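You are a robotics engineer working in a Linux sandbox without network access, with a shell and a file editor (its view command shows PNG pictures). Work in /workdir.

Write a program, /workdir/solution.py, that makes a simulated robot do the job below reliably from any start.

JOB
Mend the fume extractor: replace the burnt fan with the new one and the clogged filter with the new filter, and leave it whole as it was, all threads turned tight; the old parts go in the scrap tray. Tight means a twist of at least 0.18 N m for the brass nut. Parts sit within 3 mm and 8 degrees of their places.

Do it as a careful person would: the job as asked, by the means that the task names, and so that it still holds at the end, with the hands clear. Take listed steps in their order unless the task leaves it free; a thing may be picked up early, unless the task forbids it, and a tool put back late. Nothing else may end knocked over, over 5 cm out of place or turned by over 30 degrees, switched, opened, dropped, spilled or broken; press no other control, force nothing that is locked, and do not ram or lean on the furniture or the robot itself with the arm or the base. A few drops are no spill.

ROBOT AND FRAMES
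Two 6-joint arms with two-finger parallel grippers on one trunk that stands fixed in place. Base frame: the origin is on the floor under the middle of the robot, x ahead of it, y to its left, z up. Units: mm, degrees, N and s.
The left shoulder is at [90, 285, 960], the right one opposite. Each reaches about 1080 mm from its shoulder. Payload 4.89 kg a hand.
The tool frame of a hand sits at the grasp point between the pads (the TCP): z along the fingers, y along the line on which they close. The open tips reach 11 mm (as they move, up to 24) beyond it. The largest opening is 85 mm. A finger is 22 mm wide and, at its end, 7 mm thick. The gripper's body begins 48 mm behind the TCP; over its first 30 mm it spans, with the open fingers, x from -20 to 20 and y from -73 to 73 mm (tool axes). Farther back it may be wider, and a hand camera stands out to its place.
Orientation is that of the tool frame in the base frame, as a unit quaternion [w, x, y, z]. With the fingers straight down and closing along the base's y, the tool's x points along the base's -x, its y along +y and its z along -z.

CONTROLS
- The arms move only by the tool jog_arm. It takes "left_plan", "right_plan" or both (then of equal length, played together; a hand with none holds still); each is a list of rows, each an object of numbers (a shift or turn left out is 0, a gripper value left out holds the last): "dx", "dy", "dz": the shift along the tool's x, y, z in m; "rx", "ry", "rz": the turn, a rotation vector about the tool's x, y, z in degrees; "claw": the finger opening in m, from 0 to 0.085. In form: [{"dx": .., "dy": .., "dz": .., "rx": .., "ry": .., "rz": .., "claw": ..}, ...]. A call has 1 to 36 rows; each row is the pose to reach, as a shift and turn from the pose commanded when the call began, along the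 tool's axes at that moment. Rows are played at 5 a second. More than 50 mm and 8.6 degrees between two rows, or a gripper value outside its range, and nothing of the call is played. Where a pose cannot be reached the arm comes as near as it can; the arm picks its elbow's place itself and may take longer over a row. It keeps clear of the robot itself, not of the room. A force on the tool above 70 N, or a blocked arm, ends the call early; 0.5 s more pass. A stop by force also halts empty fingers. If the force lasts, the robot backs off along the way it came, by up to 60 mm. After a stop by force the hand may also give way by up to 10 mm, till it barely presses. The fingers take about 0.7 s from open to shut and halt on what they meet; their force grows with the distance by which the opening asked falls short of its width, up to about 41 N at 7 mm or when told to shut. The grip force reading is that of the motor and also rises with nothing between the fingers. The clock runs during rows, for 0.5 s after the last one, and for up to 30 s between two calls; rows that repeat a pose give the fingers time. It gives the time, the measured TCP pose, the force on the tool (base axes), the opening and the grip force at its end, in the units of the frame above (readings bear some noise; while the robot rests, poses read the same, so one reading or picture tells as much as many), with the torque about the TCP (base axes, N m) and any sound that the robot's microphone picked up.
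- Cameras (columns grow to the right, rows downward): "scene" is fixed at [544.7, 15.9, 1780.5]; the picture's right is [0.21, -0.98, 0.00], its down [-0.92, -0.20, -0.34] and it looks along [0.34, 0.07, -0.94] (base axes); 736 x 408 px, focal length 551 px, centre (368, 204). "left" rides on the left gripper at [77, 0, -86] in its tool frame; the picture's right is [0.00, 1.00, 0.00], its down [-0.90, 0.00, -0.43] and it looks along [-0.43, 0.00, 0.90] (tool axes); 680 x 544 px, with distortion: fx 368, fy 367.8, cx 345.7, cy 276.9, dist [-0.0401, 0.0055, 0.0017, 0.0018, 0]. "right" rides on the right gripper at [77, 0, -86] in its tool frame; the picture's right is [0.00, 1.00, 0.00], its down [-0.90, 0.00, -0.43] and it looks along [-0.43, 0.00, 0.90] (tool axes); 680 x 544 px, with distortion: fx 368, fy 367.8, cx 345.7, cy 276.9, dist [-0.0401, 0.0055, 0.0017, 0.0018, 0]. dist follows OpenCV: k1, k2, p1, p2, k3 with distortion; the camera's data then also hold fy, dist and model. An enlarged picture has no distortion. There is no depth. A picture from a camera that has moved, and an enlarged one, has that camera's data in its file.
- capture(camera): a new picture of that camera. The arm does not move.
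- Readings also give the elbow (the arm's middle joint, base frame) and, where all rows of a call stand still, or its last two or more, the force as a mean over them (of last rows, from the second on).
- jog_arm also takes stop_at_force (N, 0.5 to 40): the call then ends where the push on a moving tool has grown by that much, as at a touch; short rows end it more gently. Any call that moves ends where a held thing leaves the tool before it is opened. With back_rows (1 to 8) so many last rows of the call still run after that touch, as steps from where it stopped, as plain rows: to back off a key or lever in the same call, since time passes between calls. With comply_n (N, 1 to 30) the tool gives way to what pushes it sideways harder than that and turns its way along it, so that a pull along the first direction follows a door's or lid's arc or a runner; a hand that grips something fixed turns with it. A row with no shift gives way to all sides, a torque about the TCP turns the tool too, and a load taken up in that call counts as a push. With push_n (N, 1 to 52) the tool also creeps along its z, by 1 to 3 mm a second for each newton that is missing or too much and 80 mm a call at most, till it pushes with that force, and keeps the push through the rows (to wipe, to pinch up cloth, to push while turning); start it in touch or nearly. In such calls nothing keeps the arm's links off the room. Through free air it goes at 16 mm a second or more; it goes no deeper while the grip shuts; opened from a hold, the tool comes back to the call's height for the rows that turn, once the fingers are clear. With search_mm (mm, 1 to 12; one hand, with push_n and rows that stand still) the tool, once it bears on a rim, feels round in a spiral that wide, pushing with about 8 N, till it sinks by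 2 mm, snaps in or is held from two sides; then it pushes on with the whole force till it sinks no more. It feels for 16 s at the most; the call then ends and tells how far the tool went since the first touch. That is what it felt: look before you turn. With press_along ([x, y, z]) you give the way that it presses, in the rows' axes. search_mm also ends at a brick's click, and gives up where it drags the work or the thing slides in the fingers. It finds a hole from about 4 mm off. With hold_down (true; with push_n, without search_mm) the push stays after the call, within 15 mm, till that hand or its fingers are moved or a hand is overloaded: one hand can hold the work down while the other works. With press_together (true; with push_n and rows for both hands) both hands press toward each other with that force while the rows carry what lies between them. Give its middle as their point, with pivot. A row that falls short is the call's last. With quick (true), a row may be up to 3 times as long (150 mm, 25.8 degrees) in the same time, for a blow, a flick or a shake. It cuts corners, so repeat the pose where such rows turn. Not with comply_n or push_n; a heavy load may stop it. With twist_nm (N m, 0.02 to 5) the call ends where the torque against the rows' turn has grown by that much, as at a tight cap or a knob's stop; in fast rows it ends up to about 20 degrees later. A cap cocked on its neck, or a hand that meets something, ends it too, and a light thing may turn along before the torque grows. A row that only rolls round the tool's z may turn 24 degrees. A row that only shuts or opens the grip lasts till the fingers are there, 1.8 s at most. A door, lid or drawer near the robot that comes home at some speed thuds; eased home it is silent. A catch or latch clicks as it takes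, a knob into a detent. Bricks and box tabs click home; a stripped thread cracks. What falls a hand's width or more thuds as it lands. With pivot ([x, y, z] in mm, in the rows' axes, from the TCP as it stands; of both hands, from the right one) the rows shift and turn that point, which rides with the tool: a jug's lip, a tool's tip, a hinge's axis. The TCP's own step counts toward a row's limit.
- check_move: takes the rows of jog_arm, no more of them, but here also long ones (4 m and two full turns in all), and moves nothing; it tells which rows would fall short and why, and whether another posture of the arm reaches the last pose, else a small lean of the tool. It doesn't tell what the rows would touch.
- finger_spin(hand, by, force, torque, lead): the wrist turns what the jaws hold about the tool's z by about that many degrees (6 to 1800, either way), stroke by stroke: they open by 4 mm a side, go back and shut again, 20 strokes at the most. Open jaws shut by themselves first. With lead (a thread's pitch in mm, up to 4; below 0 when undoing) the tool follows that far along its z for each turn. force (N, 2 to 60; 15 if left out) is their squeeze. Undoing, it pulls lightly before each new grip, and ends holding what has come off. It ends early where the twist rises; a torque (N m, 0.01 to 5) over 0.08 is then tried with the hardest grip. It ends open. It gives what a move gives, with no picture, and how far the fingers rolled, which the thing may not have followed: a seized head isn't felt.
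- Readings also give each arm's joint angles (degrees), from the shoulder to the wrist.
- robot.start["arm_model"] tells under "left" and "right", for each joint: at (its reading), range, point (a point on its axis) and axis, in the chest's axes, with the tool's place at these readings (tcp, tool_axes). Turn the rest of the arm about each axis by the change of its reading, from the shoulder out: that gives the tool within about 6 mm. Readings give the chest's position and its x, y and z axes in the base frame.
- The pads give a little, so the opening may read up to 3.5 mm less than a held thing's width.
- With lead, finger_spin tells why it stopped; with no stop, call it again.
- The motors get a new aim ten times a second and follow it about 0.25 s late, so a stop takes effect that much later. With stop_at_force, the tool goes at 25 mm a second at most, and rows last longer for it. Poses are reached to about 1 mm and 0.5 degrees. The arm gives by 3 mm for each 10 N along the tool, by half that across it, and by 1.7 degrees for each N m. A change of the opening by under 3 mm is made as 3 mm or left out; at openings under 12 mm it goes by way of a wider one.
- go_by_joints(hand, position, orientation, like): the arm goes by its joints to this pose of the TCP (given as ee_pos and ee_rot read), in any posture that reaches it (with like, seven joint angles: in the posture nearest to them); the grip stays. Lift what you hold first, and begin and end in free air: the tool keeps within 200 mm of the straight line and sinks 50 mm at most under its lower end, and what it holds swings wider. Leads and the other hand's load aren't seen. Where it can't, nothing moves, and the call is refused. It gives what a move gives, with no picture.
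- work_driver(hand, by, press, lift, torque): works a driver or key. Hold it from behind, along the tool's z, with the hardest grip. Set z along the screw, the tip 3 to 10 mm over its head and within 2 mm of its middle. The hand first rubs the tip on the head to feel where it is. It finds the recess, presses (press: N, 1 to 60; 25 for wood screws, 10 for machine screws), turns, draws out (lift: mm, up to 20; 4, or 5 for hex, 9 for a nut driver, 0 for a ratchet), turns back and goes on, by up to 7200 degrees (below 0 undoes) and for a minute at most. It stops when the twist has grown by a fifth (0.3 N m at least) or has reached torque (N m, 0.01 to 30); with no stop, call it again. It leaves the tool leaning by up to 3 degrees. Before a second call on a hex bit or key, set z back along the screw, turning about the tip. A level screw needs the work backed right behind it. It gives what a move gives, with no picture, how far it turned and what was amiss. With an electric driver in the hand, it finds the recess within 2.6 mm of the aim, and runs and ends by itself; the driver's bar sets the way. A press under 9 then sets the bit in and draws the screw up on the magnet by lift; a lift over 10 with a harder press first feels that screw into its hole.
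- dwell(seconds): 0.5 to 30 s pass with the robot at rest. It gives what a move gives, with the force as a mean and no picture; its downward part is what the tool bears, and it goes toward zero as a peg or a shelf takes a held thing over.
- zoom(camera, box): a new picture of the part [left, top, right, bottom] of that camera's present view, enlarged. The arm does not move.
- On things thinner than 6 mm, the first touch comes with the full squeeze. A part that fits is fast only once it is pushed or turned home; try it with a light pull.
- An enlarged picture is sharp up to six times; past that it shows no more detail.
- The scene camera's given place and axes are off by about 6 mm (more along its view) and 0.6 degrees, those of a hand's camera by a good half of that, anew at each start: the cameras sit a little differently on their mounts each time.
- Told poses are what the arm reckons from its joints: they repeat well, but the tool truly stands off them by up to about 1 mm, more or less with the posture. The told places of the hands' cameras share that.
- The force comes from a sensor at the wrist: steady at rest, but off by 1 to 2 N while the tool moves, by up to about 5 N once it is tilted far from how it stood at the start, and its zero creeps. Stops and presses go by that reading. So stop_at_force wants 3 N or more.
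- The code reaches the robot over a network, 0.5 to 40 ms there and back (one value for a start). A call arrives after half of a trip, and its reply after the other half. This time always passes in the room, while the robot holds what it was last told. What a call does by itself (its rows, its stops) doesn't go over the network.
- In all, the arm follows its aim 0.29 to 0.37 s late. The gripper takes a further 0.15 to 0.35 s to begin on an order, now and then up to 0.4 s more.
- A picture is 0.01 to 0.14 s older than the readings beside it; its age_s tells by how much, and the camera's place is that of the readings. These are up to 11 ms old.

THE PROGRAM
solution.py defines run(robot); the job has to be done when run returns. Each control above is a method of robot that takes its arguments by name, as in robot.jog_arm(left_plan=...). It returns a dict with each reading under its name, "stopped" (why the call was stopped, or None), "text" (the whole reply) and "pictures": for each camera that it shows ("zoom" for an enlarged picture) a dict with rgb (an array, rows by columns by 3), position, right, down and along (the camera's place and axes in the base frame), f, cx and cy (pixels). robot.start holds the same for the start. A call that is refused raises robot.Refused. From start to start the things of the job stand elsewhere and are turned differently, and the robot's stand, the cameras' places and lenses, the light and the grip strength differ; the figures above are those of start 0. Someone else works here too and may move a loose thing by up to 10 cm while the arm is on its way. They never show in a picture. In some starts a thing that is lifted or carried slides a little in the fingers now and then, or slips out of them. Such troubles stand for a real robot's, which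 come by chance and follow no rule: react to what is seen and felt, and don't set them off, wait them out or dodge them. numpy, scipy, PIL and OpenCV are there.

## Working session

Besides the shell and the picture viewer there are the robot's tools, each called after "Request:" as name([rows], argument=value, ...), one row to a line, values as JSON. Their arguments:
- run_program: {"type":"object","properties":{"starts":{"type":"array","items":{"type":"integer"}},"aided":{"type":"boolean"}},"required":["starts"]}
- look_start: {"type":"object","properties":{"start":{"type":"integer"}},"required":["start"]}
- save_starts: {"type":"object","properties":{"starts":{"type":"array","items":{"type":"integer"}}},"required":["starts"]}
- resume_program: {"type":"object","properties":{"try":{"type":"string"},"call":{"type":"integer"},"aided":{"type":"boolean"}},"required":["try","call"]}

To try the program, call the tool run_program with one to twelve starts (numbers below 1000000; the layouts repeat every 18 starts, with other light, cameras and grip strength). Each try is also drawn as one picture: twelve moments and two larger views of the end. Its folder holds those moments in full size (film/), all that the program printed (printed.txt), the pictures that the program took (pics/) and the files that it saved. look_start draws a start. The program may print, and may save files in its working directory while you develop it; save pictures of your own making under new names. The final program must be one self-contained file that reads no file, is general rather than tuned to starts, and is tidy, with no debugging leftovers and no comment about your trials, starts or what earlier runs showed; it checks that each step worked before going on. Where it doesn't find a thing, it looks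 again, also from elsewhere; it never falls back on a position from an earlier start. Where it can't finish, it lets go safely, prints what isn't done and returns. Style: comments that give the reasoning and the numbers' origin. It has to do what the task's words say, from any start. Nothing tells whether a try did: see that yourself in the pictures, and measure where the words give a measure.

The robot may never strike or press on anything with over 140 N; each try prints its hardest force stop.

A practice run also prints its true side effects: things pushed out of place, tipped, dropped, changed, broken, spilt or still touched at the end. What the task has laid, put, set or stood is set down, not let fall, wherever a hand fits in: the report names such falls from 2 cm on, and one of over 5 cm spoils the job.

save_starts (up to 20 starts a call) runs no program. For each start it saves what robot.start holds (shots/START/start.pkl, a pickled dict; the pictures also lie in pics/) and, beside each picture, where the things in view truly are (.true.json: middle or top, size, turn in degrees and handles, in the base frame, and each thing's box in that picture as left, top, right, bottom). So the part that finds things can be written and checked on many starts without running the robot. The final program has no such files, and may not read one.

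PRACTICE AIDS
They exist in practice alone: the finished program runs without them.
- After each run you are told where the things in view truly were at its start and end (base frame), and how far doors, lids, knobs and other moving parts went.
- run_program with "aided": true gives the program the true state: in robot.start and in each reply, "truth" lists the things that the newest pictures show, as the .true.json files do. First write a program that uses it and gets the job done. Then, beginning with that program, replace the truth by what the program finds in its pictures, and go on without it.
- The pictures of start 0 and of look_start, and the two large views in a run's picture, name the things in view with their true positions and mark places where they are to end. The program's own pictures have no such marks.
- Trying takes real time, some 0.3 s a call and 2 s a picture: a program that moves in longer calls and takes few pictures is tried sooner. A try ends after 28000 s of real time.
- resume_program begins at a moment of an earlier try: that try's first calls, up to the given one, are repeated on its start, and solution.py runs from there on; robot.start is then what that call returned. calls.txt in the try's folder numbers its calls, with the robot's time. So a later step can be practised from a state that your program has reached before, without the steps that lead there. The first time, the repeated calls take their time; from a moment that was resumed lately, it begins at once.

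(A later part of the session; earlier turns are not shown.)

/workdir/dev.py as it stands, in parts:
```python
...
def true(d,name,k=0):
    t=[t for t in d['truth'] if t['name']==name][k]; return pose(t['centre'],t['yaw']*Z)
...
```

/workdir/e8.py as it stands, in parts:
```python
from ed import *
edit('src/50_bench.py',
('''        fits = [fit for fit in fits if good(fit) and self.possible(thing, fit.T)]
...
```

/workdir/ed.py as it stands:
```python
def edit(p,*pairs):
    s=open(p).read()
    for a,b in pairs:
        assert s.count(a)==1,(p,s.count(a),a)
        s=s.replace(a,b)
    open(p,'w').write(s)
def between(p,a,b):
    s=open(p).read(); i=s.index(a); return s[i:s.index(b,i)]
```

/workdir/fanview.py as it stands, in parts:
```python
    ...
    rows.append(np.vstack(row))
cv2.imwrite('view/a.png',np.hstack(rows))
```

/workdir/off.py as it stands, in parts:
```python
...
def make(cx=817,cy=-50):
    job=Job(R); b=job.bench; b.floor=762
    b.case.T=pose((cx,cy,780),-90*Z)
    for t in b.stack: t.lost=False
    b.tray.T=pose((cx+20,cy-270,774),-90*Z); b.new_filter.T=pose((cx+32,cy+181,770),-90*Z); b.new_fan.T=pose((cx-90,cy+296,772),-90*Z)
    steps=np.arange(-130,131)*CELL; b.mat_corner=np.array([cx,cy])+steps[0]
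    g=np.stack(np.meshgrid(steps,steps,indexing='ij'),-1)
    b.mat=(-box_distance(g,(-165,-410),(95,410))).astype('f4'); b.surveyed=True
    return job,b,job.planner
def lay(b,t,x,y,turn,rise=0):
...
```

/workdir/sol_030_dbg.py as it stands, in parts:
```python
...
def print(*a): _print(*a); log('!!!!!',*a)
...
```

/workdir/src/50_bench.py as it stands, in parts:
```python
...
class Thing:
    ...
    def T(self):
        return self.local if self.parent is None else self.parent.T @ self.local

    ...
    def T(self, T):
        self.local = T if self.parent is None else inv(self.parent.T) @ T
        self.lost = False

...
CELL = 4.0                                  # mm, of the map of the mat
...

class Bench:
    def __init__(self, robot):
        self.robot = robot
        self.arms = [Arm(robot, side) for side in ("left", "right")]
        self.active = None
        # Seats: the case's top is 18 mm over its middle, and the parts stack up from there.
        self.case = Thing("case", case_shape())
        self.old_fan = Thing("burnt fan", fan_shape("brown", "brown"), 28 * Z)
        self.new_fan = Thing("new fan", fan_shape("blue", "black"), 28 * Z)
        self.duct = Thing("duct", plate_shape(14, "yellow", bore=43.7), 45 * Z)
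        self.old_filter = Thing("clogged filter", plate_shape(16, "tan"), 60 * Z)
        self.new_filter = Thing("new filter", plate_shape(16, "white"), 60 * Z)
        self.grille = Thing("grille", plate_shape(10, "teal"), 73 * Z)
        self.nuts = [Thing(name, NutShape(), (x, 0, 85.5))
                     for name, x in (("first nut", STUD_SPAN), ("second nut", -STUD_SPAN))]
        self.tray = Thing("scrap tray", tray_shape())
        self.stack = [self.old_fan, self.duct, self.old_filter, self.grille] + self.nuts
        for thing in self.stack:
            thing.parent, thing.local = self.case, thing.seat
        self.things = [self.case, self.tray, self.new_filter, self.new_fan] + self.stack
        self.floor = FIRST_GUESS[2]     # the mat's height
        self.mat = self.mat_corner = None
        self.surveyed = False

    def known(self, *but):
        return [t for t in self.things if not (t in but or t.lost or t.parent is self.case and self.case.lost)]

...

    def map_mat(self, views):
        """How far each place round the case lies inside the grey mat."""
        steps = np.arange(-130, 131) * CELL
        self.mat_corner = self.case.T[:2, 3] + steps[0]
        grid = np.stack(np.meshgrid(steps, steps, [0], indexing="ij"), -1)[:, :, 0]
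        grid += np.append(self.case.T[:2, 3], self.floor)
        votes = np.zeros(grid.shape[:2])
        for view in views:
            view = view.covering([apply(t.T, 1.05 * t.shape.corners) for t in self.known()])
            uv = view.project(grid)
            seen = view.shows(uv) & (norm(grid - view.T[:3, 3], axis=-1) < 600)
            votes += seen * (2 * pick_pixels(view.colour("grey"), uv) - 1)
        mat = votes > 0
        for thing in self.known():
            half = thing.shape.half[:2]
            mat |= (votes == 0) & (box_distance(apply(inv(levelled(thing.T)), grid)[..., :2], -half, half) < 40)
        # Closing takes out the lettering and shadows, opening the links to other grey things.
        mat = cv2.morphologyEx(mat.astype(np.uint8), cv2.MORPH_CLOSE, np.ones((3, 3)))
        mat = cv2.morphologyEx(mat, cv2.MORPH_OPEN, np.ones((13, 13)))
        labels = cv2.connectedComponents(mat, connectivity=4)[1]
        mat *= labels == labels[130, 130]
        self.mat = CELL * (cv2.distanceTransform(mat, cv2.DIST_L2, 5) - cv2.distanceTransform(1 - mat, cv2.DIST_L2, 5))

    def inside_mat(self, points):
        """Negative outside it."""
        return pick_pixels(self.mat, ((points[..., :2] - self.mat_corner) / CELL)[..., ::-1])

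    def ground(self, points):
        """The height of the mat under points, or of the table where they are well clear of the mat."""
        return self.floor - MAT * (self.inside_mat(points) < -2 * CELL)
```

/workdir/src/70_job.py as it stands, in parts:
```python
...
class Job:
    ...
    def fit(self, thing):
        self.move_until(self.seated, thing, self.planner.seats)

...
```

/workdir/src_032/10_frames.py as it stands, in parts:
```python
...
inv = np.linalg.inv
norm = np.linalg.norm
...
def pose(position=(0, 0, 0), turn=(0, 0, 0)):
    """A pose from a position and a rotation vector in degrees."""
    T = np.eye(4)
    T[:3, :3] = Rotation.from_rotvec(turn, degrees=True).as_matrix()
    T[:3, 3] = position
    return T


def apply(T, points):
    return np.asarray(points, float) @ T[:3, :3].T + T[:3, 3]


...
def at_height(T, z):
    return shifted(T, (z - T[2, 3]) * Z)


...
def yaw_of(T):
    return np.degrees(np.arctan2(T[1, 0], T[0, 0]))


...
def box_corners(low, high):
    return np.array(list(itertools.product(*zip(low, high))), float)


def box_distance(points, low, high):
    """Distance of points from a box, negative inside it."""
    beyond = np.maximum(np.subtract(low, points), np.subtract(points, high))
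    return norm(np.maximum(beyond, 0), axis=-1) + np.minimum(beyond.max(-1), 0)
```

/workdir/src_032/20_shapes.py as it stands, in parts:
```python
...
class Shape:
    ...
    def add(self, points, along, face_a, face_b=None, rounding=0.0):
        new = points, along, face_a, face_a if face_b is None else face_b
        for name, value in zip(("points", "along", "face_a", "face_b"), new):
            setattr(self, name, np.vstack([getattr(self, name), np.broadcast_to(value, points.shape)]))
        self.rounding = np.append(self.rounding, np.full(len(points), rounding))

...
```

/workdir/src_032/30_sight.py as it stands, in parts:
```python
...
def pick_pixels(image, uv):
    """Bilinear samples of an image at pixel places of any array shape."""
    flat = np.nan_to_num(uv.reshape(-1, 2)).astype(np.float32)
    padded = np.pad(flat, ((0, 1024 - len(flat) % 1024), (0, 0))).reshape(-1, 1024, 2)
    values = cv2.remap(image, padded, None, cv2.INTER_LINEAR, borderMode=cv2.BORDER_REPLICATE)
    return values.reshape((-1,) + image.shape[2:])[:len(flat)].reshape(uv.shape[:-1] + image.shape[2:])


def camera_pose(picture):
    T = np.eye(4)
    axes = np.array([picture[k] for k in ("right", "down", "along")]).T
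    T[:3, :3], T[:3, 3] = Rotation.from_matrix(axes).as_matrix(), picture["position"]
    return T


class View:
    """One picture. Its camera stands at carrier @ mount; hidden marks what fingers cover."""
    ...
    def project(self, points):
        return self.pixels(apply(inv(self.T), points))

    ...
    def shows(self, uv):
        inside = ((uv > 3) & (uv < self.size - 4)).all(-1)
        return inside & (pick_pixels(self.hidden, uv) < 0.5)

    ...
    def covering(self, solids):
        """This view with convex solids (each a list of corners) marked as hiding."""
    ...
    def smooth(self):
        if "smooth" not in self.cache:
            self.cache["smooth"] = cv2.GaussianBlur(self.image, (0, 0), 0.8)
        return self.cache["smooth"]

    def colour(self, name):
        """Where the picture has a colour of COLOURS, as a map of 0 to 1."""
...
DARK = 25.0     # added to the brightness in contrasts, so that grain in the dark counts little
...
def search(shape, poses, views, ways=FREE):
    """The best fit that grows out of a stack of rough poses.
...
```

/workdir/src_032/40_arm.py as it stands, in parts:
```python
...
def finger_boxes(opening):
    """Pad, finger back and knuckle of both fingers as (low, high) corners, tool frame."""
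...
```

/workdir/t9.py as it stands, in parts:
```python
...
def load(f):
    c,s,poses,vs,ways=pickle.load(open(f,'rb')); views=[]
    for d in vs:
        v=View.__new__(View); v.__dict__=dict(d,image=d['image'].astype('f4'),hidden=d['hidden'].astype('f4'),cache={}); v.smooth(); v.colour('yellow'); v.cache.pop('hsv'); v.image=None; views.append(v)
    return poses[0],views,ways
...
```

Request:
run_program(starts=[1027,1042,1045,1050], aided=true)

```text
start 1027: the program ran to its end; ended at 2551 s after 862 calls; force stops 0; side effects: none; picture: runs/033_start1027/film.png
truly, at the start (base frame, mm): new fan middle [706.0, 200.0, 772.0], turned -132.0 degrees; fan duct middle [817.0, -50.0, 825.0], turned -90.0 degrees; new filter middle [827.0, 155.0, 770.0], turned 122.0 degrees; intake grille middle [817.0, -50.0, 853.0], turned -90.0 degrees; brass nut middle [817.0, -5.0, 866.0], turned -90.0 degrees; brass nut middle [817.0, -95.0, 866.0], turned -90.0 degrees; burnt fan middle [817.0, -50.0, 808.0], turned -90.0 degrees; clogged filter middle [817.0, -50.0, 840.0], turned -90.0 degrees; scrap top [837.0, -320.0, 766.0], turned -90.0 degrees
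truly, at the end (base frame, mm): new fan middle [816.0, -51.0, 808.0], turned -90.0 degrees; fan duct middle [816.0, -50.0, 825.0], turned -90.0 degrees; new filter middle [816.0, -50.0, 840.0], turned 90.0 degrees; intake grille middle [816.0, -50.0, 853.0], turned -90.0 degrees; brass nut middle [817.0, -6.0, 866.0], turned -128.0 degrees; brass nut middle [816.0, -96.0, 866.0], turned 40.0 degrees; burnt fan middle [836.0, -253.0, 776.0], turned -90.0 degrees; clogged filter middle [838.0, -356.0, 774.0], turned -90.0 degrees; scrap top [837.0, -320.0, 766.0], turned -90.0 degrees; blue press top middle [781.0, -543.0, 850.0], turned to 0.0 degrees (shut 0.0, open 20.0); gel bottle cap middle [781.0, -543.0, 836.0], turned 154.0 degrees; hand gel bottle middle [781.0, -543.0, 794.0], turned 154.0 degrees
truly, parts that move: blue press top turns from 0 (shut) to 20 (open) degrees: 0 at the start, 0 to 0 on the way, 0 at the end
Trying again: the first nut slipped out of the fingers.
Trying again: the second nut slipped out of the fingers.
Trying again: the grille slipped out of the fingers.
Trying again: the clogged filter slipped out of the fingers.
Trying again: the duct slipped out of the fingers.
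Trying again: the burnt fan slipped out of the fingers.
Trying again: the new fan slipped out of the fingers.
Trying again: the duct slipped out of the fingers.
Trying again: the new filter slipped out of the fingers.
Trying again: the grille slipped out of the fingers.
Trying again: the first nut slipped out of the fingers.
Trying again: the fingers touched something beside the first nut.
Trying again: the second nut is not where it was.
Trying again: the second nut is not where it was.
Trying again: the second nut is not where it was.
Trying again: the second nut is not where it was.
Trying again: the case is not where it was.
Trying again: the second nut slipped out of the fingers.
The extractor is mended.

start 1042: the program ran to its end; ended at 2401 s after 822 calls; force stops 0; side effects: none; picture: runs/033_start1042/film.png
truly, at the start (base frame, mm): new fan middle [669.0, 209.0, 772.0], turned 173.0 degrees; fan duct middle [717.0, -100.0, 825.0], turned -90.0 degrees; new filter middle [743.0, 46.0, 770.0], turned -3.0 degrees; intake grille middle [717.0, -100.0, 853.0], turned -90.0 degrees; brass nut middle [717.0, -55.0, 866.0], turned -90.0 degrees; brass nut middle [717.0, -145.0, 866.0], turned -90.0 degrees; burnt fan middle [717.0, -100.0, 808.0], turned -90.0 degrees; clogged filter middle [717.0, -100.0, 840.0], turned -90.0 degrees; scrap top [737.0, -370.0, 766.0], turned -90.0 degrees; scrap tray middle [737.0, -370.0, 774.0], turned -90.0 degrees; blue press top middle [681.0, -593.0, 850.0], turned to 0.0 degrees (shut 0.0, open 20.0); gel bottle cap middle [681.0, -593.0, 836.0], turned 154.0 degrees; hand gel bottle middle [681.0, -593.0, 794.0], turned 154.0 degrees; extractor case middle [717.0, -100.0, 816.0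], turned -90.0 degrees; project board middle [682.0, -100.0, 756.0], turned -90.0 degrees
truly, at the end (base frame, mm): new fan middle [716.0, -101.0, 808.0], turned 179.0 degrees; fan duct middle [716.0, -100.0, 825.0], turned -91.0 degrees; new filter middle [716.0, -100.0, 840.0], turned -91.0 degrees; intake grille middle [716.0, -101.0, 853.0], turned -91.0 degrees; brass nut middle [717.0, -55.0, 866.0], turned 34.0 degrees; brass nut middle [715.0, -145.0, 866.0], turned 136.0 degrees; burnt fan middle [739.0, -437.0, 776.0], turned -90.0 degrees; clogged filter middle [737.0, -335.0, 774.0], turned -90.0 degrees; scrap top [737.0, -370.0, 766.0], turned -90.0 degrees; blue press top middle [681.0, -593.0, 850.0], turned to 0.0 degrees (shut 0.0, open 20.0); gel bottle cap middle [681.0, -593.0, 836.0], turned 154.0 degrees; hand gel bottle middle [681.0, -593.0, 794.0], turned 154.0 degrees; scrap tray middle [737.0, -370.0, 774.0], turned -90.0 degrees
truly, parts that move: blue press top turns from 0 (shut) to 20 (open) degrees: 0 at the start, 0 to 0 on the way, 0 at the end; test button slides from 0 (shut) to 2 (open) mm: -0 at the start, -0 to -0 on the way, -0 at the end; battery tester lid turns from 0 (shut) to 125 (open) degrees: -0 at the start, -0 to -0 on the way, -0 at the end; battery charger lid turns from 0 (shut) to 125 (open) degrees: -0 at the start, -0 to -0 on the way, -0 at the end
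Trying again: the first nut slipped out of the fingers.
Trying again: test.
Trying again: the grille slipped out of the fingers.
Trying again: the clogged filter slipped out of the fingers.
Trying again: the duct slipped out of the fingers.
Trying again: the burnt fan slipped out of the fingers.
Trying again: the new fan slipped out of the fingers.
Trying again: the duct slipped out of the fingers.
Trying again: the new filter slipped out of the fingers.
Trying again: the grille slipped out of the fingers.
Trying again: the first nut slipped out of the fingers.
Trying again: the second nut slipped out of the fingers.
Trying again: the second nut is not where it was.
The extractor is mended.

start 1045: the program ran to its end; ended at 2303 s after 799 calls; force stops 0; side effects: none; picture: runs/033_start1045/film.png
truly, at the start (base frame, mm): new fan middle [706.0, 200.0, 772.0], turned -132.0 degrees; fan duct middle [817.0, -50.0, 825.0], turned -90.0 degrees; new filter middle [827.0, 155.0, 770.0], turned 122.0 degrees; intake grille middle [817.0, -50.0, 853.0], turned -90.0 degrees; brass nut middle [817.0, -5.0, 866.0], turned -90.0 degrees; brass nut middle [817.0, -95.0, 866.0], turned -90.0 degrees; burnt fan middle [817.0, -50.0, 808.0], turned -90.0 degrees; clogged filter middle [817.0, -50.0, 840.0], turned -90.0 degrees; scrap top [837.0, -320.0, 766.0], turned -90.0 degrees; rechargeable battery middle [937.0, 201.0, 778.0], turned 21.0 degrees; rechargeable battery middle [937.0, 165.0, 778.0], turned 58.0 degrees; blue press top middle [781.0, -543.0, 850.0], turned to 0.0 degrees (shut 0.0, open 20.0); rechargeable battery middle [937.0, 129.0, 778.0], turned 95.0 degrees; gel bottle cap middle [781.0, -543.0, 836.0], turned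 154.0 degrees; circuit board middle [955.0, 345.0, 757.0], turned -90.0 degrees; rechargeable battery middle [973.0, 201.0, 778.0], turned -90.0 degrees
truly, at the end (base frame, mm): new fan middle [816.0, -51.0, 808.0], turned -179.0 degrees; fan duct middle [817.0, -50.0, 825.0], turned -89.0 degrees; new filter middle [816.0, -50.0, 840.0], turned 91.0 degrees; intake grille middle [817.0, -50.0, 853.0], turned -89.0 degrees; brass nut middle [816.0, -5.0, 866.0], turned 102.0 degrees; brass nut middle [936.0, -162.0, 757.0], turned -81.0 degrees; burnt fan middle [836.0, -255.0, 776.0], turned -90.0 degrees; clogged filter middle [837.0, -356.0, 774.0], turned -90.0 degrees; scrap top [837.0, -320.0, 766.0], turned -90.0 degrees; blue press top middle [781.0, -543.0, 850.0], turned to 0.0 degrees (shut 0.0, open 20.0); gel bottle cap middle [781.0, -543.0, 836.0], turned 154.0 degrees; hand gel bottle middle [781.0, -543.0, 794.0], turned 154.0 degrees
truly, parts that move: blue press top turns from 0 (shut) to 20 (open) degrees: 0 at the start, 0 to 0 on the way, 0 at the end; test button slides from 0 (shut) to 2 (open) mm: -0 at the start, -0 to -0 on the way, -0 at the end; battery tester lid turns from 0 (shut) to 125 (open) degrees: -0 at the start, -0 to -0 on the way, -0 at the end; battery charger lid turns from 0 (shut) to 125 (open) degrees: -0 at the start, -0 to -0 on the way, -0 at the end
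Trying again: the first nut slipped out of the fingers.
Trying again: test.
Trying again: the grille slipped out of the fingers.
Trying again: the clogged filter slipped out of the fingers.
Trying again: the duct slipped out of the fingers.
Trying again: the burnt fan slipped out of the fingers.
Trying again: the burnt fan is not where it was.
Trying again: the new fan slipped out of the fingers.
Trying again: the duct slipped out of the fingers.
Trying again: the new filter slipped out of the fingers.
Trying again: the grille slipped out of the fingers.
Trying again: the first nut slipped out of the fingers.
Trying again: no grip on the second nut was free.
Trying again: no grip on the second nut was free.
Trying again: no grip on the second nut was free.
Trying again: no grip on the second nut was free.
Trying again: no grip on the second nut was free.
Trying again: no grip on the second nut was free.
Trying again: no grip on the second nut was free.
Trying again: no grip on the second nut was free.
Trying again: no grip on the second nut was free.
Trying again: no grip on the second nut was free.
Trying again: no grip on the second nut was free.
Trying again: no grip on the second nut was free.
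Stopped, since it went wrong twelve times. Not done: screw on the second nut, check the scrap tray, clear the hands.

start 1050: the program ran to its end; ended at 2236 s after 748 calls; force stops 0; side effects: none; picture: runs/033_start1050/film.png
truly, at the start (base frame, mm): new fan middle [551.0, -93.0, 772.0], turned 2.0 degrees; fan duct middle [667.0, -100.0, 825.0], turned -90.0 degrees; new filter middle [579.0, 83.0, 770.0], turned -97.0 degrees; intake grille middle [667.0, -100.0, 853.0], turned -90.0 degrees; brass nut middle [667.0, -55.0, 866.0], turned -90.0 degrees; brass nut middle [667.0, -145.0, 866.0], turned -90.0 degrees; burnt fan middle [667.0, -100.0, 808.0], turned -90.0 degrees; clogged filter middle [667.0, -100.0, 840.0], turned -90.0 degrees; scrap top [687.0, -370.0, 766.0], turned -90.0 degrees; blue press top middle [631.0, -593.0, 850.0], turned to 0.0 degrees (shut 0.0, open 20.0); gel bottle cap middle [631.0, -593.0, 836.0], turned 154.0 degrees; rechargeable battery middle [787.0, 151.0, 778.0], turned 21.0 degrees; rechargeable battery middle [787.0, 115.0, 778.0], turned 58.0 degrees; rechargeable battery middle [823.0, 151.0, 778.0], turned -90.0 degrees; circuit board middle [805.0, 295.0, 757.0], turned -90.0 degrees; rechargeable battery middle [787.0, 79.0, 778.0], turned 95.0 degrees
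truly, at the end (base frame, mm): new fan middle [666.0, -100.0, 808.0], turned 0.0 degrees; fan duct middle [666.0, -100.0, 825.0], turned -91.0 degrees; new filter middle [667.0, -100.0, 840.0], turned -90.0 degrees; intake grille middle [667.0, -100.0, 853.0], turned -90.0 degrees; brass nut middle [666.0, -55.0, 866.0], turned -179.0 degrees; brass nut middle [666.0, -145.0, 866.0], turned -179.0 degrees; burnt fan middle [686.0, -304.0, 776.0], turned -90.0 degrees; clogged filter middle [687.0, -407.0, 774.0], turned -90.0 degrees; scrap top [687.0, -370.0, 766.0], turned -90.0 degrees; blue press top middle [631.0, -593.0, 850.0], turned to 0.0 degrees (shut 0.0, open 20.0); gel bottle cap middle [631.0, -593.0, 836.0], turned 154.0 degrees; hand gel bottle middle [631.0, -593.0, 794.0], turned 154.0 degrees; scrap tray middle [687.0, -370.0, 774.0], turned -90.0 degrees
truly, parts that move: blue press top turns from 0 (shut) to 20 (open) degrees: 0 at the start, 0 to 0 on the way, 0 at the end; battery charger lid turns from 0 (shut) to 125 (open) degrees: -0 at the start, -0 to -0 on the way, -0 at the end; battery tester lid turns from 0 (shut) to 125 (open) degrees: -0 at the start, -0 to -0 on the way, -0 at the end; test button slides from 0 (shut) to 2 (open) mm: -0 at the start, -0 to -0 on the way, -0 at the end
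Trying again: the first nut slipped out of the fingers.
Trying again: test.
Trying again: the grille slipped out of the fingers.
Trying again: the clogged filter slipped out of the fingers.
Trying again: the duct slipped out of the fingers.
Trying again: the burnt fan slipped out of the fingers.
Trying again: the new fan slipped out of the fingers.
Trying again: the duct slipped out of the fingers.
Trying again: the new filter slipped out of the fingers.
Trying again: the grille slipped out of the fingers.
Trying again: the first nut slipped out of the fingers.
Trying again: the second nut slipped out of the fingers.
Trying again: the fingers touched something beside the second nut.
Trying again: the second nut does not show in the fingers.
The extractor is mended.
```

```bash
cd /workdir && grep -n "!!!!!\|HUNTED\|PUSH\|plan second\|>>>>>" runs/033_start1045/log.txt | sed -n '1,12p;48,70p' | cut -c1-170; grep -n "!!!!!\|HUNTED\|PUSH\|plan second" runs/033_start1027/log.txt | tail -32 | cut -c1-170
```

```text
84:>>>>> drop first nut [817.5  -5.8 885.2] y99.8 t0.4
86:!!!!! Trying again: the first nut slipped out of the fingers.
94:   HUNTED #58 first nut [817.1  -6.3 872. ] y109.3 t0.0 TRUE [([817.0, -5.0, 872.0], 31.0, 0)]
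163:  plan second nut cost 3.5 right 38 lean 0 0.4s
178:>>>>> on the table
179:!!!!! Trying again: test.
196:   HUNTED #104 second nut [ 936.2 -162.7  757.5] y63.1 t0.0 TRUE [([936.0, -162.0, 757.0], -81.0, 0)]
212:>>>>> drop grille [817.1 -51.4 884.7] y90.5 t0.1
214:!!!!! Trying again: the grille slipped out of the fingers.
218:   HUNTED #110 grille [817.2 -51.6 853.7] y90.5 t0.0 TRUE [([817.0, -51.0, 853.0], -89.0, 0)]
263:>>>>> drop clogged filter [816.9 -51.6 887.6] y90.5 t0.1
265:!!!!! Trying again: the clogged filter slipped out of the fingers.
685:   HUNTED #318 second nut [ 936.7 -162.4  759.6] y70.8 t0.0 TRUE [([936.0, -162.0, 757.0], -81.0, 0)]
693:  plan second nut cost inf None None None 0.3s
694:  PUSH second nut cost inf None None None 13.0s
695:!!!!! Trying again: no grip on the second nut was free.
704:   HUNTED #332 second nut [ 935.4 -163.2  758.5] y76.2 t0.0 TRUE [([936.0, -162.0, 757.0], -81.0, 0)]
726:   HUNTED #353 second nut [ 936.2 -162.8  757.8] y89.0 t0.0 TRUE [([936.0, -162.0, 757.0], -81.0, 0)]
729:  plan second nut cost inf None None None 0.1s
730:  PUSH second nut cost inf None None None 14.3s
731:!!!!! Trying again: no grip on the second nut was free.
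740:   HUNTED #362 second nut [ 936.3 -162.7  757.5] y90.0 t0.0 TRUE [([936.0, -162.0, 757.0], -81.0, 0)]
762:   HUNTED #383 second nut [ 936.3 -162.9  757.5] y90.5 t0.0 TRUE [([936.0, -162.0, 757.0], -81.0, 0)]
765:  plan second nut cost inf None None None 0.1s
766:  PUSH second nut cost inf None None None 13.3s
767:!!!!! Trying again: no grip on the second nut was free.
776:   HUNTED #392 second nut [ 936.2 -162.7  757.5] y103.6 t0.0 TRUE [([936.0, -162.0, 757.0], -81.0, 0)]
798:   HUNTED #413 second nut [ 936.3 -162.7  757.3] y92.8 t0.0 TRUE [([936.0, -162.0, 757.0], -81.0, 0)]
801:  plan second nut cost inf None None None 0.1s
802:  PUSH second nut cost inf None None None 10.9s
803:!!!!! Trying again: no grip on the second nut was free.
812:   HUNTED #422 second nut [ 936.3 -162.6  757.4] y87.2 t0.0 TRUE [([936.0, -162.0, 757.0], -81.0, 0)]
834:   HUNTED #443 second nut [ 936.2 -162.7  757.1] y77.7 t0.0 TRUE [([936.0, -162.0, 757.0], -81.0, 0)]
837:  plan second nut cost inf None None None 0.2s
838:  PUSH second nut cost inf None None None 13.3s
511:   HUNTED #230 new filter [816.8 -50.3 840.6] y-89.6 t0.0 TRUE [([817.0, -50.0, 840.0], 90.0, 0)]
532:!!!!! Trying again: the grille slipped out of the fingers.
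536:   HUNTED #238 grille [816.6 -50.2 853.9] y-89.6 t0.0 TRUE [([816.0, -50.0, 853.0], -90.0, 0)]
558:!!!!! Trying again: the first nut slipped out of the fingers.
566:   HUNTED #250 first nut [816.9 -95.8 872.3] y138.2 t0.0 TRUE [([817.0, -96.0, 872.0], 74.0, 0)]
571:!!!!! Trying again: the fingers touched something beside the first nut.
578:   HUNTED #257 first nut [817.1 -95.5 872. ] y-85.5 t0.0 TRUE [([817.0, -96.0, 872.0], 74.0, 0)]
634:  plan second nut cost 164.6 right 38 lean 10 1.2s
656:  plan second nut cost 95.4 left 38 lean 55 11.8s
658:!!!!! Trying again: the second nut is not where it was.
667:   HUNTED #298 second nut [742.  129.9 770. ] y67.3 t180.0 TRUE [([742.0, 130.0, 769.0], 107.0, 180)]
668:  plan second nut cost 91.5 left 38 lean 55 9.2s
670:!!!!! Trying again: the second nut is not where it was.
679:   HUNTED #306 second nut [741.8 129.8 770. ] y-6.8 t180.0 TRUE [([742.0, 130.0, 769.0], 107.0, 180)]
688:  plan second nut cost 99.1 right 38 lean 45 10.2s
697:!!!!! Trying again: the second nut is not where it was.
706:   HUNTED #324 second nut [741.9 130.1 770. ] y-25.4 t180.0 TRUE [([742.0, 130.0, 769.0], 107.0, 180)]
715:  plan second nut cost 95.8 left 38 lean 55 10.0s
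717:!!!!! Trying again: the second nut is not where it was.
726:   HUNTED #340 second nut [742.2 130.  770. ] y-168.4 t180.0 TRUE [([742.0, 130.0, 769.0], 107.0, 180)]
735:  plan second nut cost 96.5 right 38 lean 55 11.5s
758:   HUNTED #359 second nut [748.8 130.2 775.5] y-177.2 t90.0 TRUE [([749.0, 130.0, 775.0], 0.0, 90)]
759:  plan second nut cost 68.8 left 38 lean 35 6.3s
773:!!!!! Trying again: the case is not where it was.
776:   HUNTED #367 case [815.7 -52.6 780.5] y-89.6 t0.0 TRUE [([817.0, -51.0, 816.0], -90.0, 0)]
787:   HUNTED #374 second nut [811.2 203.3 770.6] y151.9 t0.0 TRUE [([811.0, 203.0, 769.0], -76.0, 0)]
803:   HUNTED #389 second nut [811.2 203.4 770.6] y159.3 t0.0 TRUE [([811.0, 203.0, 769.0], -76.0, 0)]
804:  plan second nut cost 7.2 left 38 lean 0 4.4s
823:!!!!! Trying again: the second nut slipped out of the fingers.
831:   HUNTED #401 second nut [814.3 -22.2 865.3] y148.7 t0.0 TRUE [([814.0, -21.0, 865.0], -123.0, 7)]
840:  plan second nut cost 8.4 right 38 lean 0 3.6s
928:!!!!! The extractor is mended.
```

```bash
cd /workdir && sed -n 60,90p dbg.py; ls runs/033_start1045 | grep -v "^s[0-9]" ; ls runs/033_start1045/pics | head -40
```

```text
def tray_in_place(self,view):
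    r=_tip(self,view); log('   tray_in_place',r)
    if not r: pickle.dump((dict(view.__dict__,cache={}),[(t.name,t.T) for t in self.known()]),open('tip%03d.pkl'%_n[0],'wb'))
    return r
Bench.tray_in_place=tray_in_place
calls.txt
film
film.png
log.txt
pics
printed.txt
solution.py
000_left.json
000_left.png
000_right.json
000_right.png
000_scene.json
000_scene.png
004_scene.json
004_scene.png
008_right.json
008_right.png
012_right.json
012_right.png
015_right.json
015_right.png
017_right.json
017_right.png
021_right.json
021_right.png
024_right.json
024_right.png
026_right.json
026_right.png
029_right.json
029_right.png
031_right.json
031_right.png
033_right.json
033_right.png
040_left.json
040_left.png
043_left.json
043_left.png
045_left.json
045_left.png
048_left.json
048_left.png
050_left.json
050_left.png
054_left.json
054_left.png
```

```bash
cd /workdir && cat > t11.py <<'E'
from off import *
import json,re,os
ims=[]
for d in sys.argv[1:]:
    log=open(d+'/log.txt').read()
    m=re.search(r'mount \[.*?\] \[\s*([-\d.]+)\s+([-\d.]+)',log); cx,cy=float(m[1]),float(m[2])
    job,b,p=make(cx,cy); b.new_fan.lost=b.new_filter.lost=True
    views=[]
    for f in sorted(glob.glob(d+'/pics/*.json'))[4:22]:
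        j=json.load(open(f)); j=j.get('camera',j) if isinstance(j.get('camera'),dict) else j
        if 'scene' in f: continue
        j['rgb']=cv2.imread(f[:-4]+'png')[...,::-1]; T=camera_pose(j)
        if T[2,3]>1035:
            v=View(j,T,np.eye(4)); tool=T@inv(b.arms[0].told_mount)
            views.append(v.covering([apply(tool,box_corners(np.subtract(l,1.5),np.add(h,1.5))) for l,h in finger_boxes(85)]))
    views=views[1:6]; b.map_mat(views)
    im=np.dstack([(b.mat>0)*150+50]*3).astype('u1')
    cv2.rectangle(im,(130-102,130-41),(130+102,130+24),(0,0,255),1)
    print(d,len(views),b.inside_mat(np.array([[cx+119,cy-112,0.]])))
    ims.append(im[50:210][::-1,::-1])
while len(ims)%4: ims.append(ims[0]*0)
cv2.imwrite('view/a.png',np.vstack([np.hstack(ims[i:i+4]) for i in range(0,len(ims),4)]))
E
python t11.py runs/033* runs/030* runs/023*
```

```text
runs/033_start1027 5 [-23.]
runs/033_start1042 5 [-27.]
runs/033_start1045 5 [17.6]
runs/033_start1050 5 [-27.]
runs/030_start72 5 [-23.]
runs/030_start73 5 [-27.]
runs/030_start75 5 [-27.]
runs/030_start76 5 [-23.]
runs/030_start77 5 [-27.]
runs/030_start78 5 [-27.]
runs/030_start79 5 [-23.]
runs/030_start81 5 [-27.]
runs/023_start56 4 [-27.]
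runs/023_start60 5 [-27.]
runs/023_start61 5 [-23.]
runs/023_start66 5 [-23.]
runs/023_start67 5 [-23.]
runs/023_start68 5 [-27.]
runs/023_start70 5 [-23.]
runs/023_start71 5 [-27.]
```

View /workdir/view/a.png

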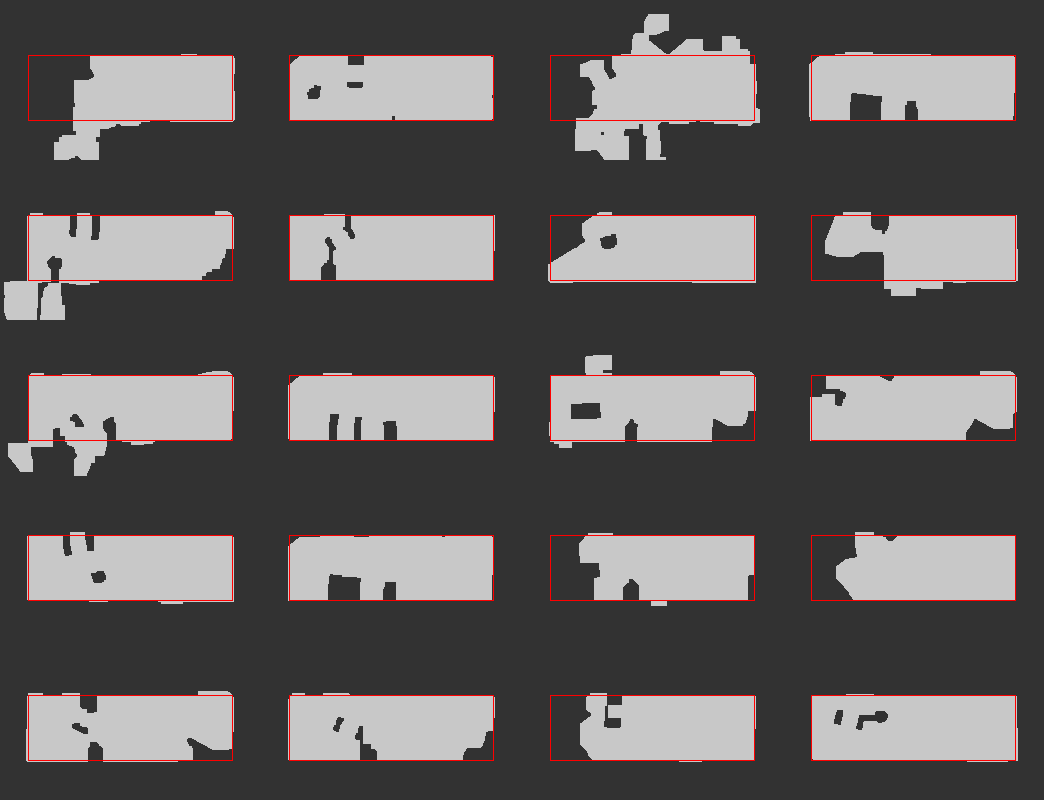

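```bash
cd /workdir && cat > t12.py <<'E'
from off import *
import json,re,os
rows=[]
for d in sys.argv[1:]:
    views=[]
    for f in sorted(glob.glob(d+'/pics/*.json'))[4:22]:
        j=json.load(open(f))
        if 'scene' in f: continue
        j['rgb']=cv2.imread(f[:-4]+'png')[...,::-1]; T=camera_pose(j)
        if T[2,3]>1035: views.append(View(j,T,np.eye(4)))
    row=[]
    for v in views[1:6]:
        im=v.image.astype('u1').copy(); g=v.colour('grey')>0.5
        e=cv2.morphologyEx(cv2.medianBlur(g.astype('u1'),5),cv2.MORPH_GRADIENT,np.ones((3,3)))>0; im[e]=(0,255,0)
        row.append(cv2.resize(im,None,fx=.45,fy=.45,interpolation=cv2.INTER_AREA))
    rows.append(np.hstack(row))
cv2.imwrite('view/a.png',np.vstack(rows)[...,::-1])
E
python t12.py runs/033_start1045 runs/033_start1027 runs/030_start72 runs/030_start77
```

```text
(no output)
```

View /workdir/view/a.png

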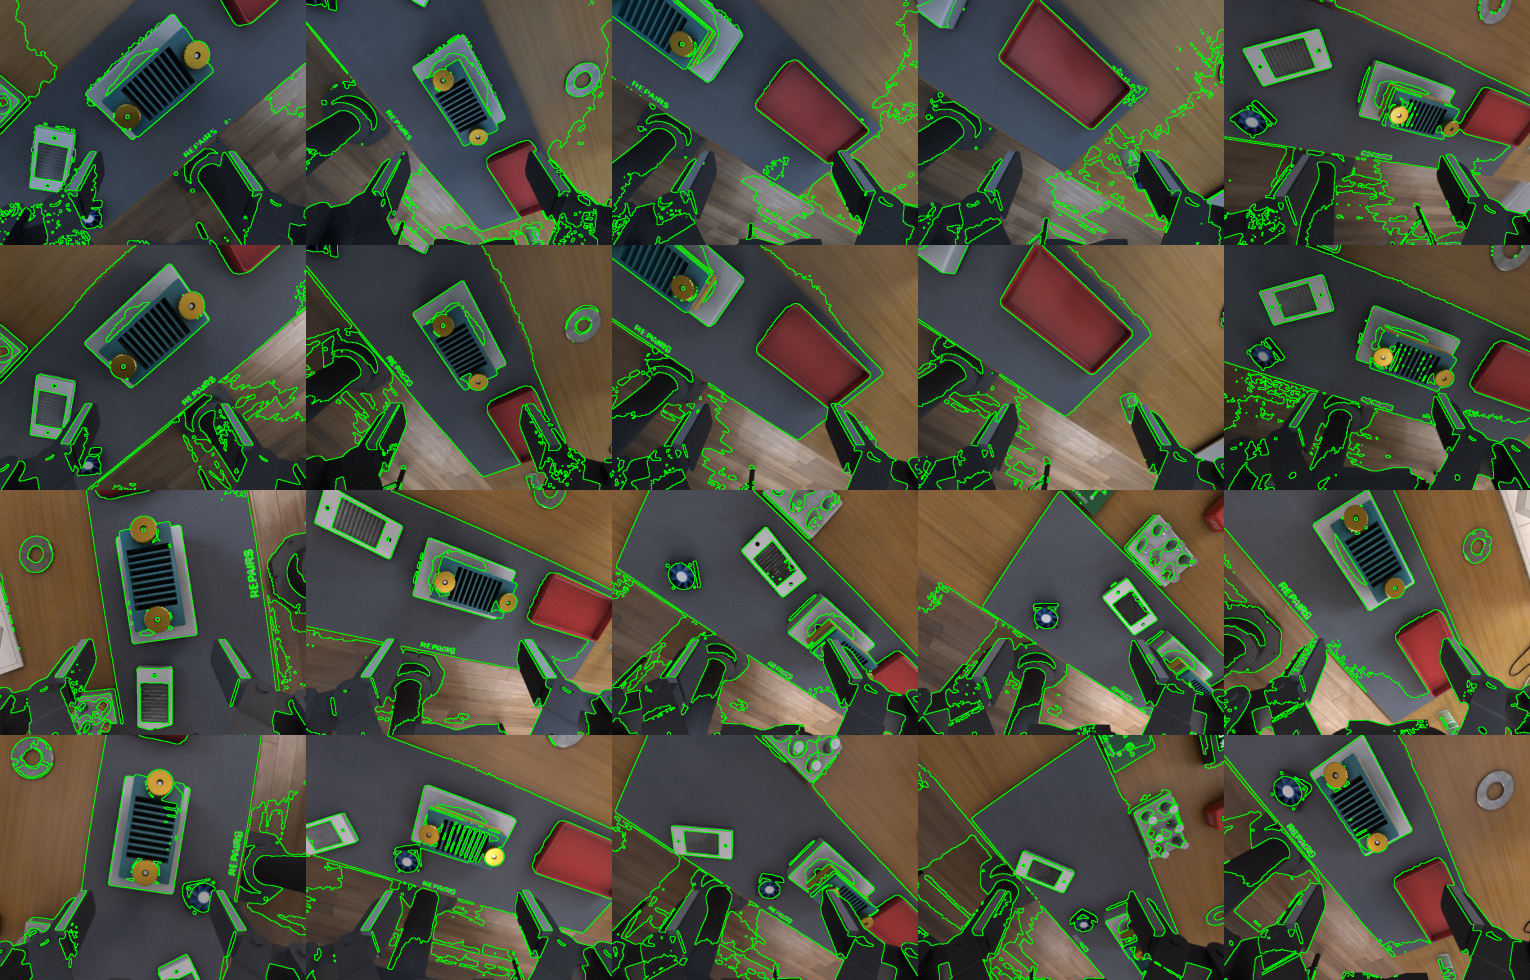

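```bash
cd /workdir && grep -n "self.mat\b\|mat_corner\|CELL\|\.mat " src/*.py off.py | cut -c1-170 && python - <<'E'
from ed import *
old=between('src/50_bench.py','    def map_mat(self, views):','    def ground(self, points):')
new='''    def map_mat(self, views):
        """The mat is the rectangle round the case that holds most places of the mat's colour."""
        steps = np.arange(-130, 131) * CELL
        grid = np.stack(np.meshgrid(steps, steps, [0], indexing="ij"), -1)[:, :, 0]
        middle = at_height(self.case.T, self.floor)
        votes = np.zeros(grid.shape[:2], np.float32)
        for view in views:
            view = view.covering([apply(t.T, 1.05 * t.shape.corners) for t in self.known()])
            uv = view.project(apply(middle, grid))
            seen = view.shows(uv) & (norm(apply(middle, grid) - view.T[:3, 3], axis=-1) < 600)
            grey = seen & (pick_pixels(view.colour("grey"), uv) > 0.5)
            # In bluish light wood is grey too, but still warmer than the mat in line with the case.
            rgb = pick_pixels(view.smooth(), uv)
            warmth = (rgb[..., 0] - rgb[..., 2]) / (rgb.sum(-1) + DARK)
            in_line = grey & (np.abs(grid[..., 1]) < self.case.shape.half[1])
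            if in_line.any():
                votes += np.where(grey & (warmth < np.median(warmth[in_line]) + 0.06), 1, -1) * seen
        votes = np.clip(votes, -1, 1) - 0.1     # what nobody saw is rather not mat
        fits = [(*best_rectangle(pick_pixels(votes, apply(turn, grid)[..., 1::-1] / CELL + 130)), turn)
                for turn in (pose(turn=yaw * Z) for yaw in range(-45, 45, 3))]
        _, low, high, turn = max(fits, key=lambda fit: fit[0])
        self.mat = middle @ turn, low * CELL, high * CELL

    def inside_mat(self, points):
        """How far points lie inside the mat's outline; negative outside it."""
        T, low, high = self.mat
        return -box_distance(apply(inv(T), points)[..., :2], low, high)

'''
edit('src/50_bench.py',(old,new),("self.mat = self.mat_corner = None","self.mat = None                 # its frame and two corners"),
("""class Bench:
""",'''def best_rectangle(votes):
    """The rectangle round the middle of a square grid with the highest sum: that sum, and
    its corners in cells from the middle. Each pair of sides is moved in turn."""
    middle = len(votes) // 2
    low, high = np.full(2, -10), np.full(2, 10)
    for axis in (0, 1, 0, 1):
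        sums = np.moveaxis(votes, axis, 0)[:, middle + low[1 - axis]:middle + high[1 - axis] + 1].sum(1)
        low[axis], high[axis] = -np.cumsum(sums[middle::-1]).argmax(), np.cumsum(sums[middle:]).argmax()
    return sums[middle + low[1]:middle + high[1] + 1].sum(), low - 0.5, high + 0.5


class Bench:
'''))
edit('off.py',(between('off.py','    steps=np.arange','    return job,b'),"    b.mat=pose((cx,cy,762)),(-165,-410),(95,410); b.surveyed=True\n"))
s=open('t11.py').read()
i=s.index("    im=np.dstack"); 
s=s[:i]+"    print(d,len(views),'yaw %.1f'%yaw_of(b.mat[0]),b.mat[1],b.mat[2])\n"
open('t11.py','w').write(s)
E
time python t11.py runs/033* runs/032* runs/031* runs/030* runs/029* runs/027* runs/023* runs/022* 2>&1 | cut -c1-100
```

```text
src/50_bench.py:31:CELL = 4.0                                  # mm, of the map of the mat
src/50_bench.py:56:        self.mat = self.mat_corner = None
src/50_bench.py:81:        inside = np.zeros(len(points)) if self.mat is None else self.inside_mat(points)
src/50_bench.py:439:        steps = np.arange(-130, 131) * CELL
src/50_bench.py:440:        self.mat_corner = self.case.T[:2, 3] + steps[0]
src/50_bench.py:458:        self.mat = CELL * (cv2.distanceTransform(mat, cv2.DIST_L2, 5) - cv2.distanceTransform(1 - mat, cv2.DIST_L2, 5))
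src/50_bench.py:462:        return pick_pixels(self.mat, ((points[..., :2] - self.mat_corner) / CELL)[..., ::-1])
src/50_bench.py:466:        return self.floor - MAT * (self.inside_mat(points) < -2 * CELL)
off.py:13:    steps=np.arange(-130,131)*CELL; b.mat_corner=np.array([cx,cy])+steps[0]
runs/033_start1027 5 yaw -90.0 [-330. -166.] [414.  90.]
runs/033_start1042 5 yaw -90.0 [-410. -162.] [406.  94.]
runs/033_start1045 5 yaw -90.0 [-306. -158.] [410.  94.]
runs/033_start1050 5 yaw -90.0 [-414. -162.] [402.  98.]
runs/032_start1027 5 yaw -90.0 [-330. -166.] [414.  94.]
runs/032_start1031 5 yaw -90.0 [-406. -158.] [414.  90.]
runs/032_start1032 5 yaw -90.0 [-414. -162.] [410.  94.]
runs/032_start1042 5 yaw -90.0 [-410. -162.] [406.  94.]
runs/031_start1026 5 yaw -90.0 [-410. -162.] [398.  98.]
runs/031_start1028 5 yaw -90.0 [-418. -162.] [394.  98.]
runs/031_start1030 5 yaw -90.0 [-406. -162.] [402.  90.]
runs/031_start1033 5 yaw -90.0 [-406. -162.] [414.  94.]
runs/031_start1034 5 yaw -90.0 [-294. -162.] [410.  98.]
runs/031_start1037 5 yaw -90.0 [-350. -166.] [414.  98.]
runs/030_start72 5 yaw -90.0 [-414. -162.] [358.  94.]
runs/030_start73 5 yaw -90.0 [-406. -166.] [410.  90.]
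runs/030_start75 5 yaw -90.0 [-414. -170.] [414.  94.]
runs/030_start76 5 yaw -90.0 [-362. -166.] [414.  98.]
runs/030_start77 5 yaw -90.0 [-410. -166.] [402.  94.]
runs/030_start78 5 yaw -90.0 [-410. -162.] [410.  94.]
runs/030_start79 5 yaw -90.0 [-410. -166.] [362.  94.]
runs/030_start81 5 yaw -90.0 [-414. -162.] [398.  94.]
runs/029_start1014 5 yaw -90.0 [-410. -162.] [402.  94.]
runs/029_start1017 5 yaw -90.0 [-410. -162.] [410.  94.]
runs/029_start1020 5 yaw -90.0 [-322. -162.] [410.  98.]
runs/029_start1023 5 yaw -90.0 [-338. -170.] [410.  90.]
runs/029_start1024 5 yaw -90.0 [-414. -162.] [402.  94.]
runs/029_start1025 5 yaw -90.0 [-418. -170.] [422.  94.]
runs/027_start1008 5 yaw -90.0 [-410. -162.] [398.  98.]
runs/027_start1009 5 yaw -90.0 [-410. -162.] [414.  90.]
runs/027_start1013 5 yaw -90.0 [-310. -162.] [410.  94.]
runs/027_start1014 5 yaw -90.0 [-410. -162.] [402.  94.]
runs/027_start1017 5 yaw -90.0 [-410. -162.] [410.  94.]
runs/027_start1020 5 yaw -90.0 [-318. -162.] [410.  98.]
runs/023_start56 4 yaw -90.0 [-414. -158.] [410.  98.]
runs/023_start60 5 yaw -90.0 [-414. -162.] [402.  90.]
runs/023_start61 5 yaw -90.0 [-310. -162.] [410.  94.]
runs/023_start66 5 yaw -90.0 [-322. -162.] [410.  98.]
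runs/023_start67 5 yaw -90.0 [-414. -170.] [410.  94.]
runs/023_start68 5 yaw -90.0 [-410. -162.] [370.  94.]
runs/023_start70 5 yaw -90.0 [-290. -166.] [410.  94.]
runs/023_start71 5 yaw -90.0 [-406. -158.] [414.  94.]
runs/022_start37 5 yaw -90.0 [-410. -166.] [410.  90.]
runs/022_start38 5 yaw -90.0 [-414. -166.] [366.  90.]
runs/022_start44 5 yaw -90.0 [-414. -158.] [414.  94.]
runs/022_start45 5 yaw -90.0 [-406. -166.] [410.  90.]
runs/022_start48 5 yaw -90.0 [-338. -162.] [406.  94.]
runs/022_start49 5 yaw -90.0 [-410. -166.] [390.  90.]
runs/022_start52 4 yaw -90.0 [-290. -162.] [402.  90.]
runs/022_start53 5 yaw -90.0 [-414. -166.] [406.  94.]
real	0m24.446s
user	0m21.796s
sys	0m1.017s
```

```bash
cd /workdir && python - <<'E'
import json,glob
for s in range(18):
    f=glob.glob(f'shots/{s}/**/*scene*.true.json',recursive=True)
    if not f: continue
    t=json.load(open(f[0])); t=t['things'] if isinstance(t,dict) else t
    d={x['name']:x.get('centre') or x.get('middle') for x in t}
    c=d.get('intake grille')
    print(s,[(k,[round(a-b) for a,b in zip(d[k][:2],c)]) for k in('new fan','new filter') if k in d and c])
E
```

```text
0 [('new fan', [-90, 296]), ('new filter', [32, 181])]
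1 [('new fan', [-111, 250]), ('new filter', [10, 205])]
2 [('new fan', [-65, 126]), ('new filter', [50, 207])]
3 [('new fan', [-8, 163]), ('new filter', [23, 324])]
4 [('new fan', [55, 128]), ('new filter', [-105, 145])]
5 [('new fan', [-101, 80]), ('new filter', [-104, 246])]
6 [('new fan', [-116, 7]), ('new filter', [-88, 183])]
7 [('new fan', [-109, 82]), ('new filter', [-41, 264])]
8 [('new fan', [-41, 210]), ('new filter', [-115, 38])]
9 [('new fan', [105, 98]), ('new filter', [24, 325])]
10 [('new fan', [-135, 104]), ('new filter', [-84, 300])]
11 [('new fan', [0, 190]), ('new filter', [0, 311])]
12 [('new fan', [99, 94]), ('new filter', [21, 281])]
13 [('new fan', [-115, 136]), ('new filter', [9, 180])]
14 [('new fan', [-129, 88]), ('new filter', [-33, 170])]
15 [('new fan', [-121, 257]), ('new filter', [-22, 319])]
16 [('new fan', [-48, 309]), ('new filter', [26, 146])]
17 [('new fan', [14, 132]), ('new filter', [1, 256])]
```

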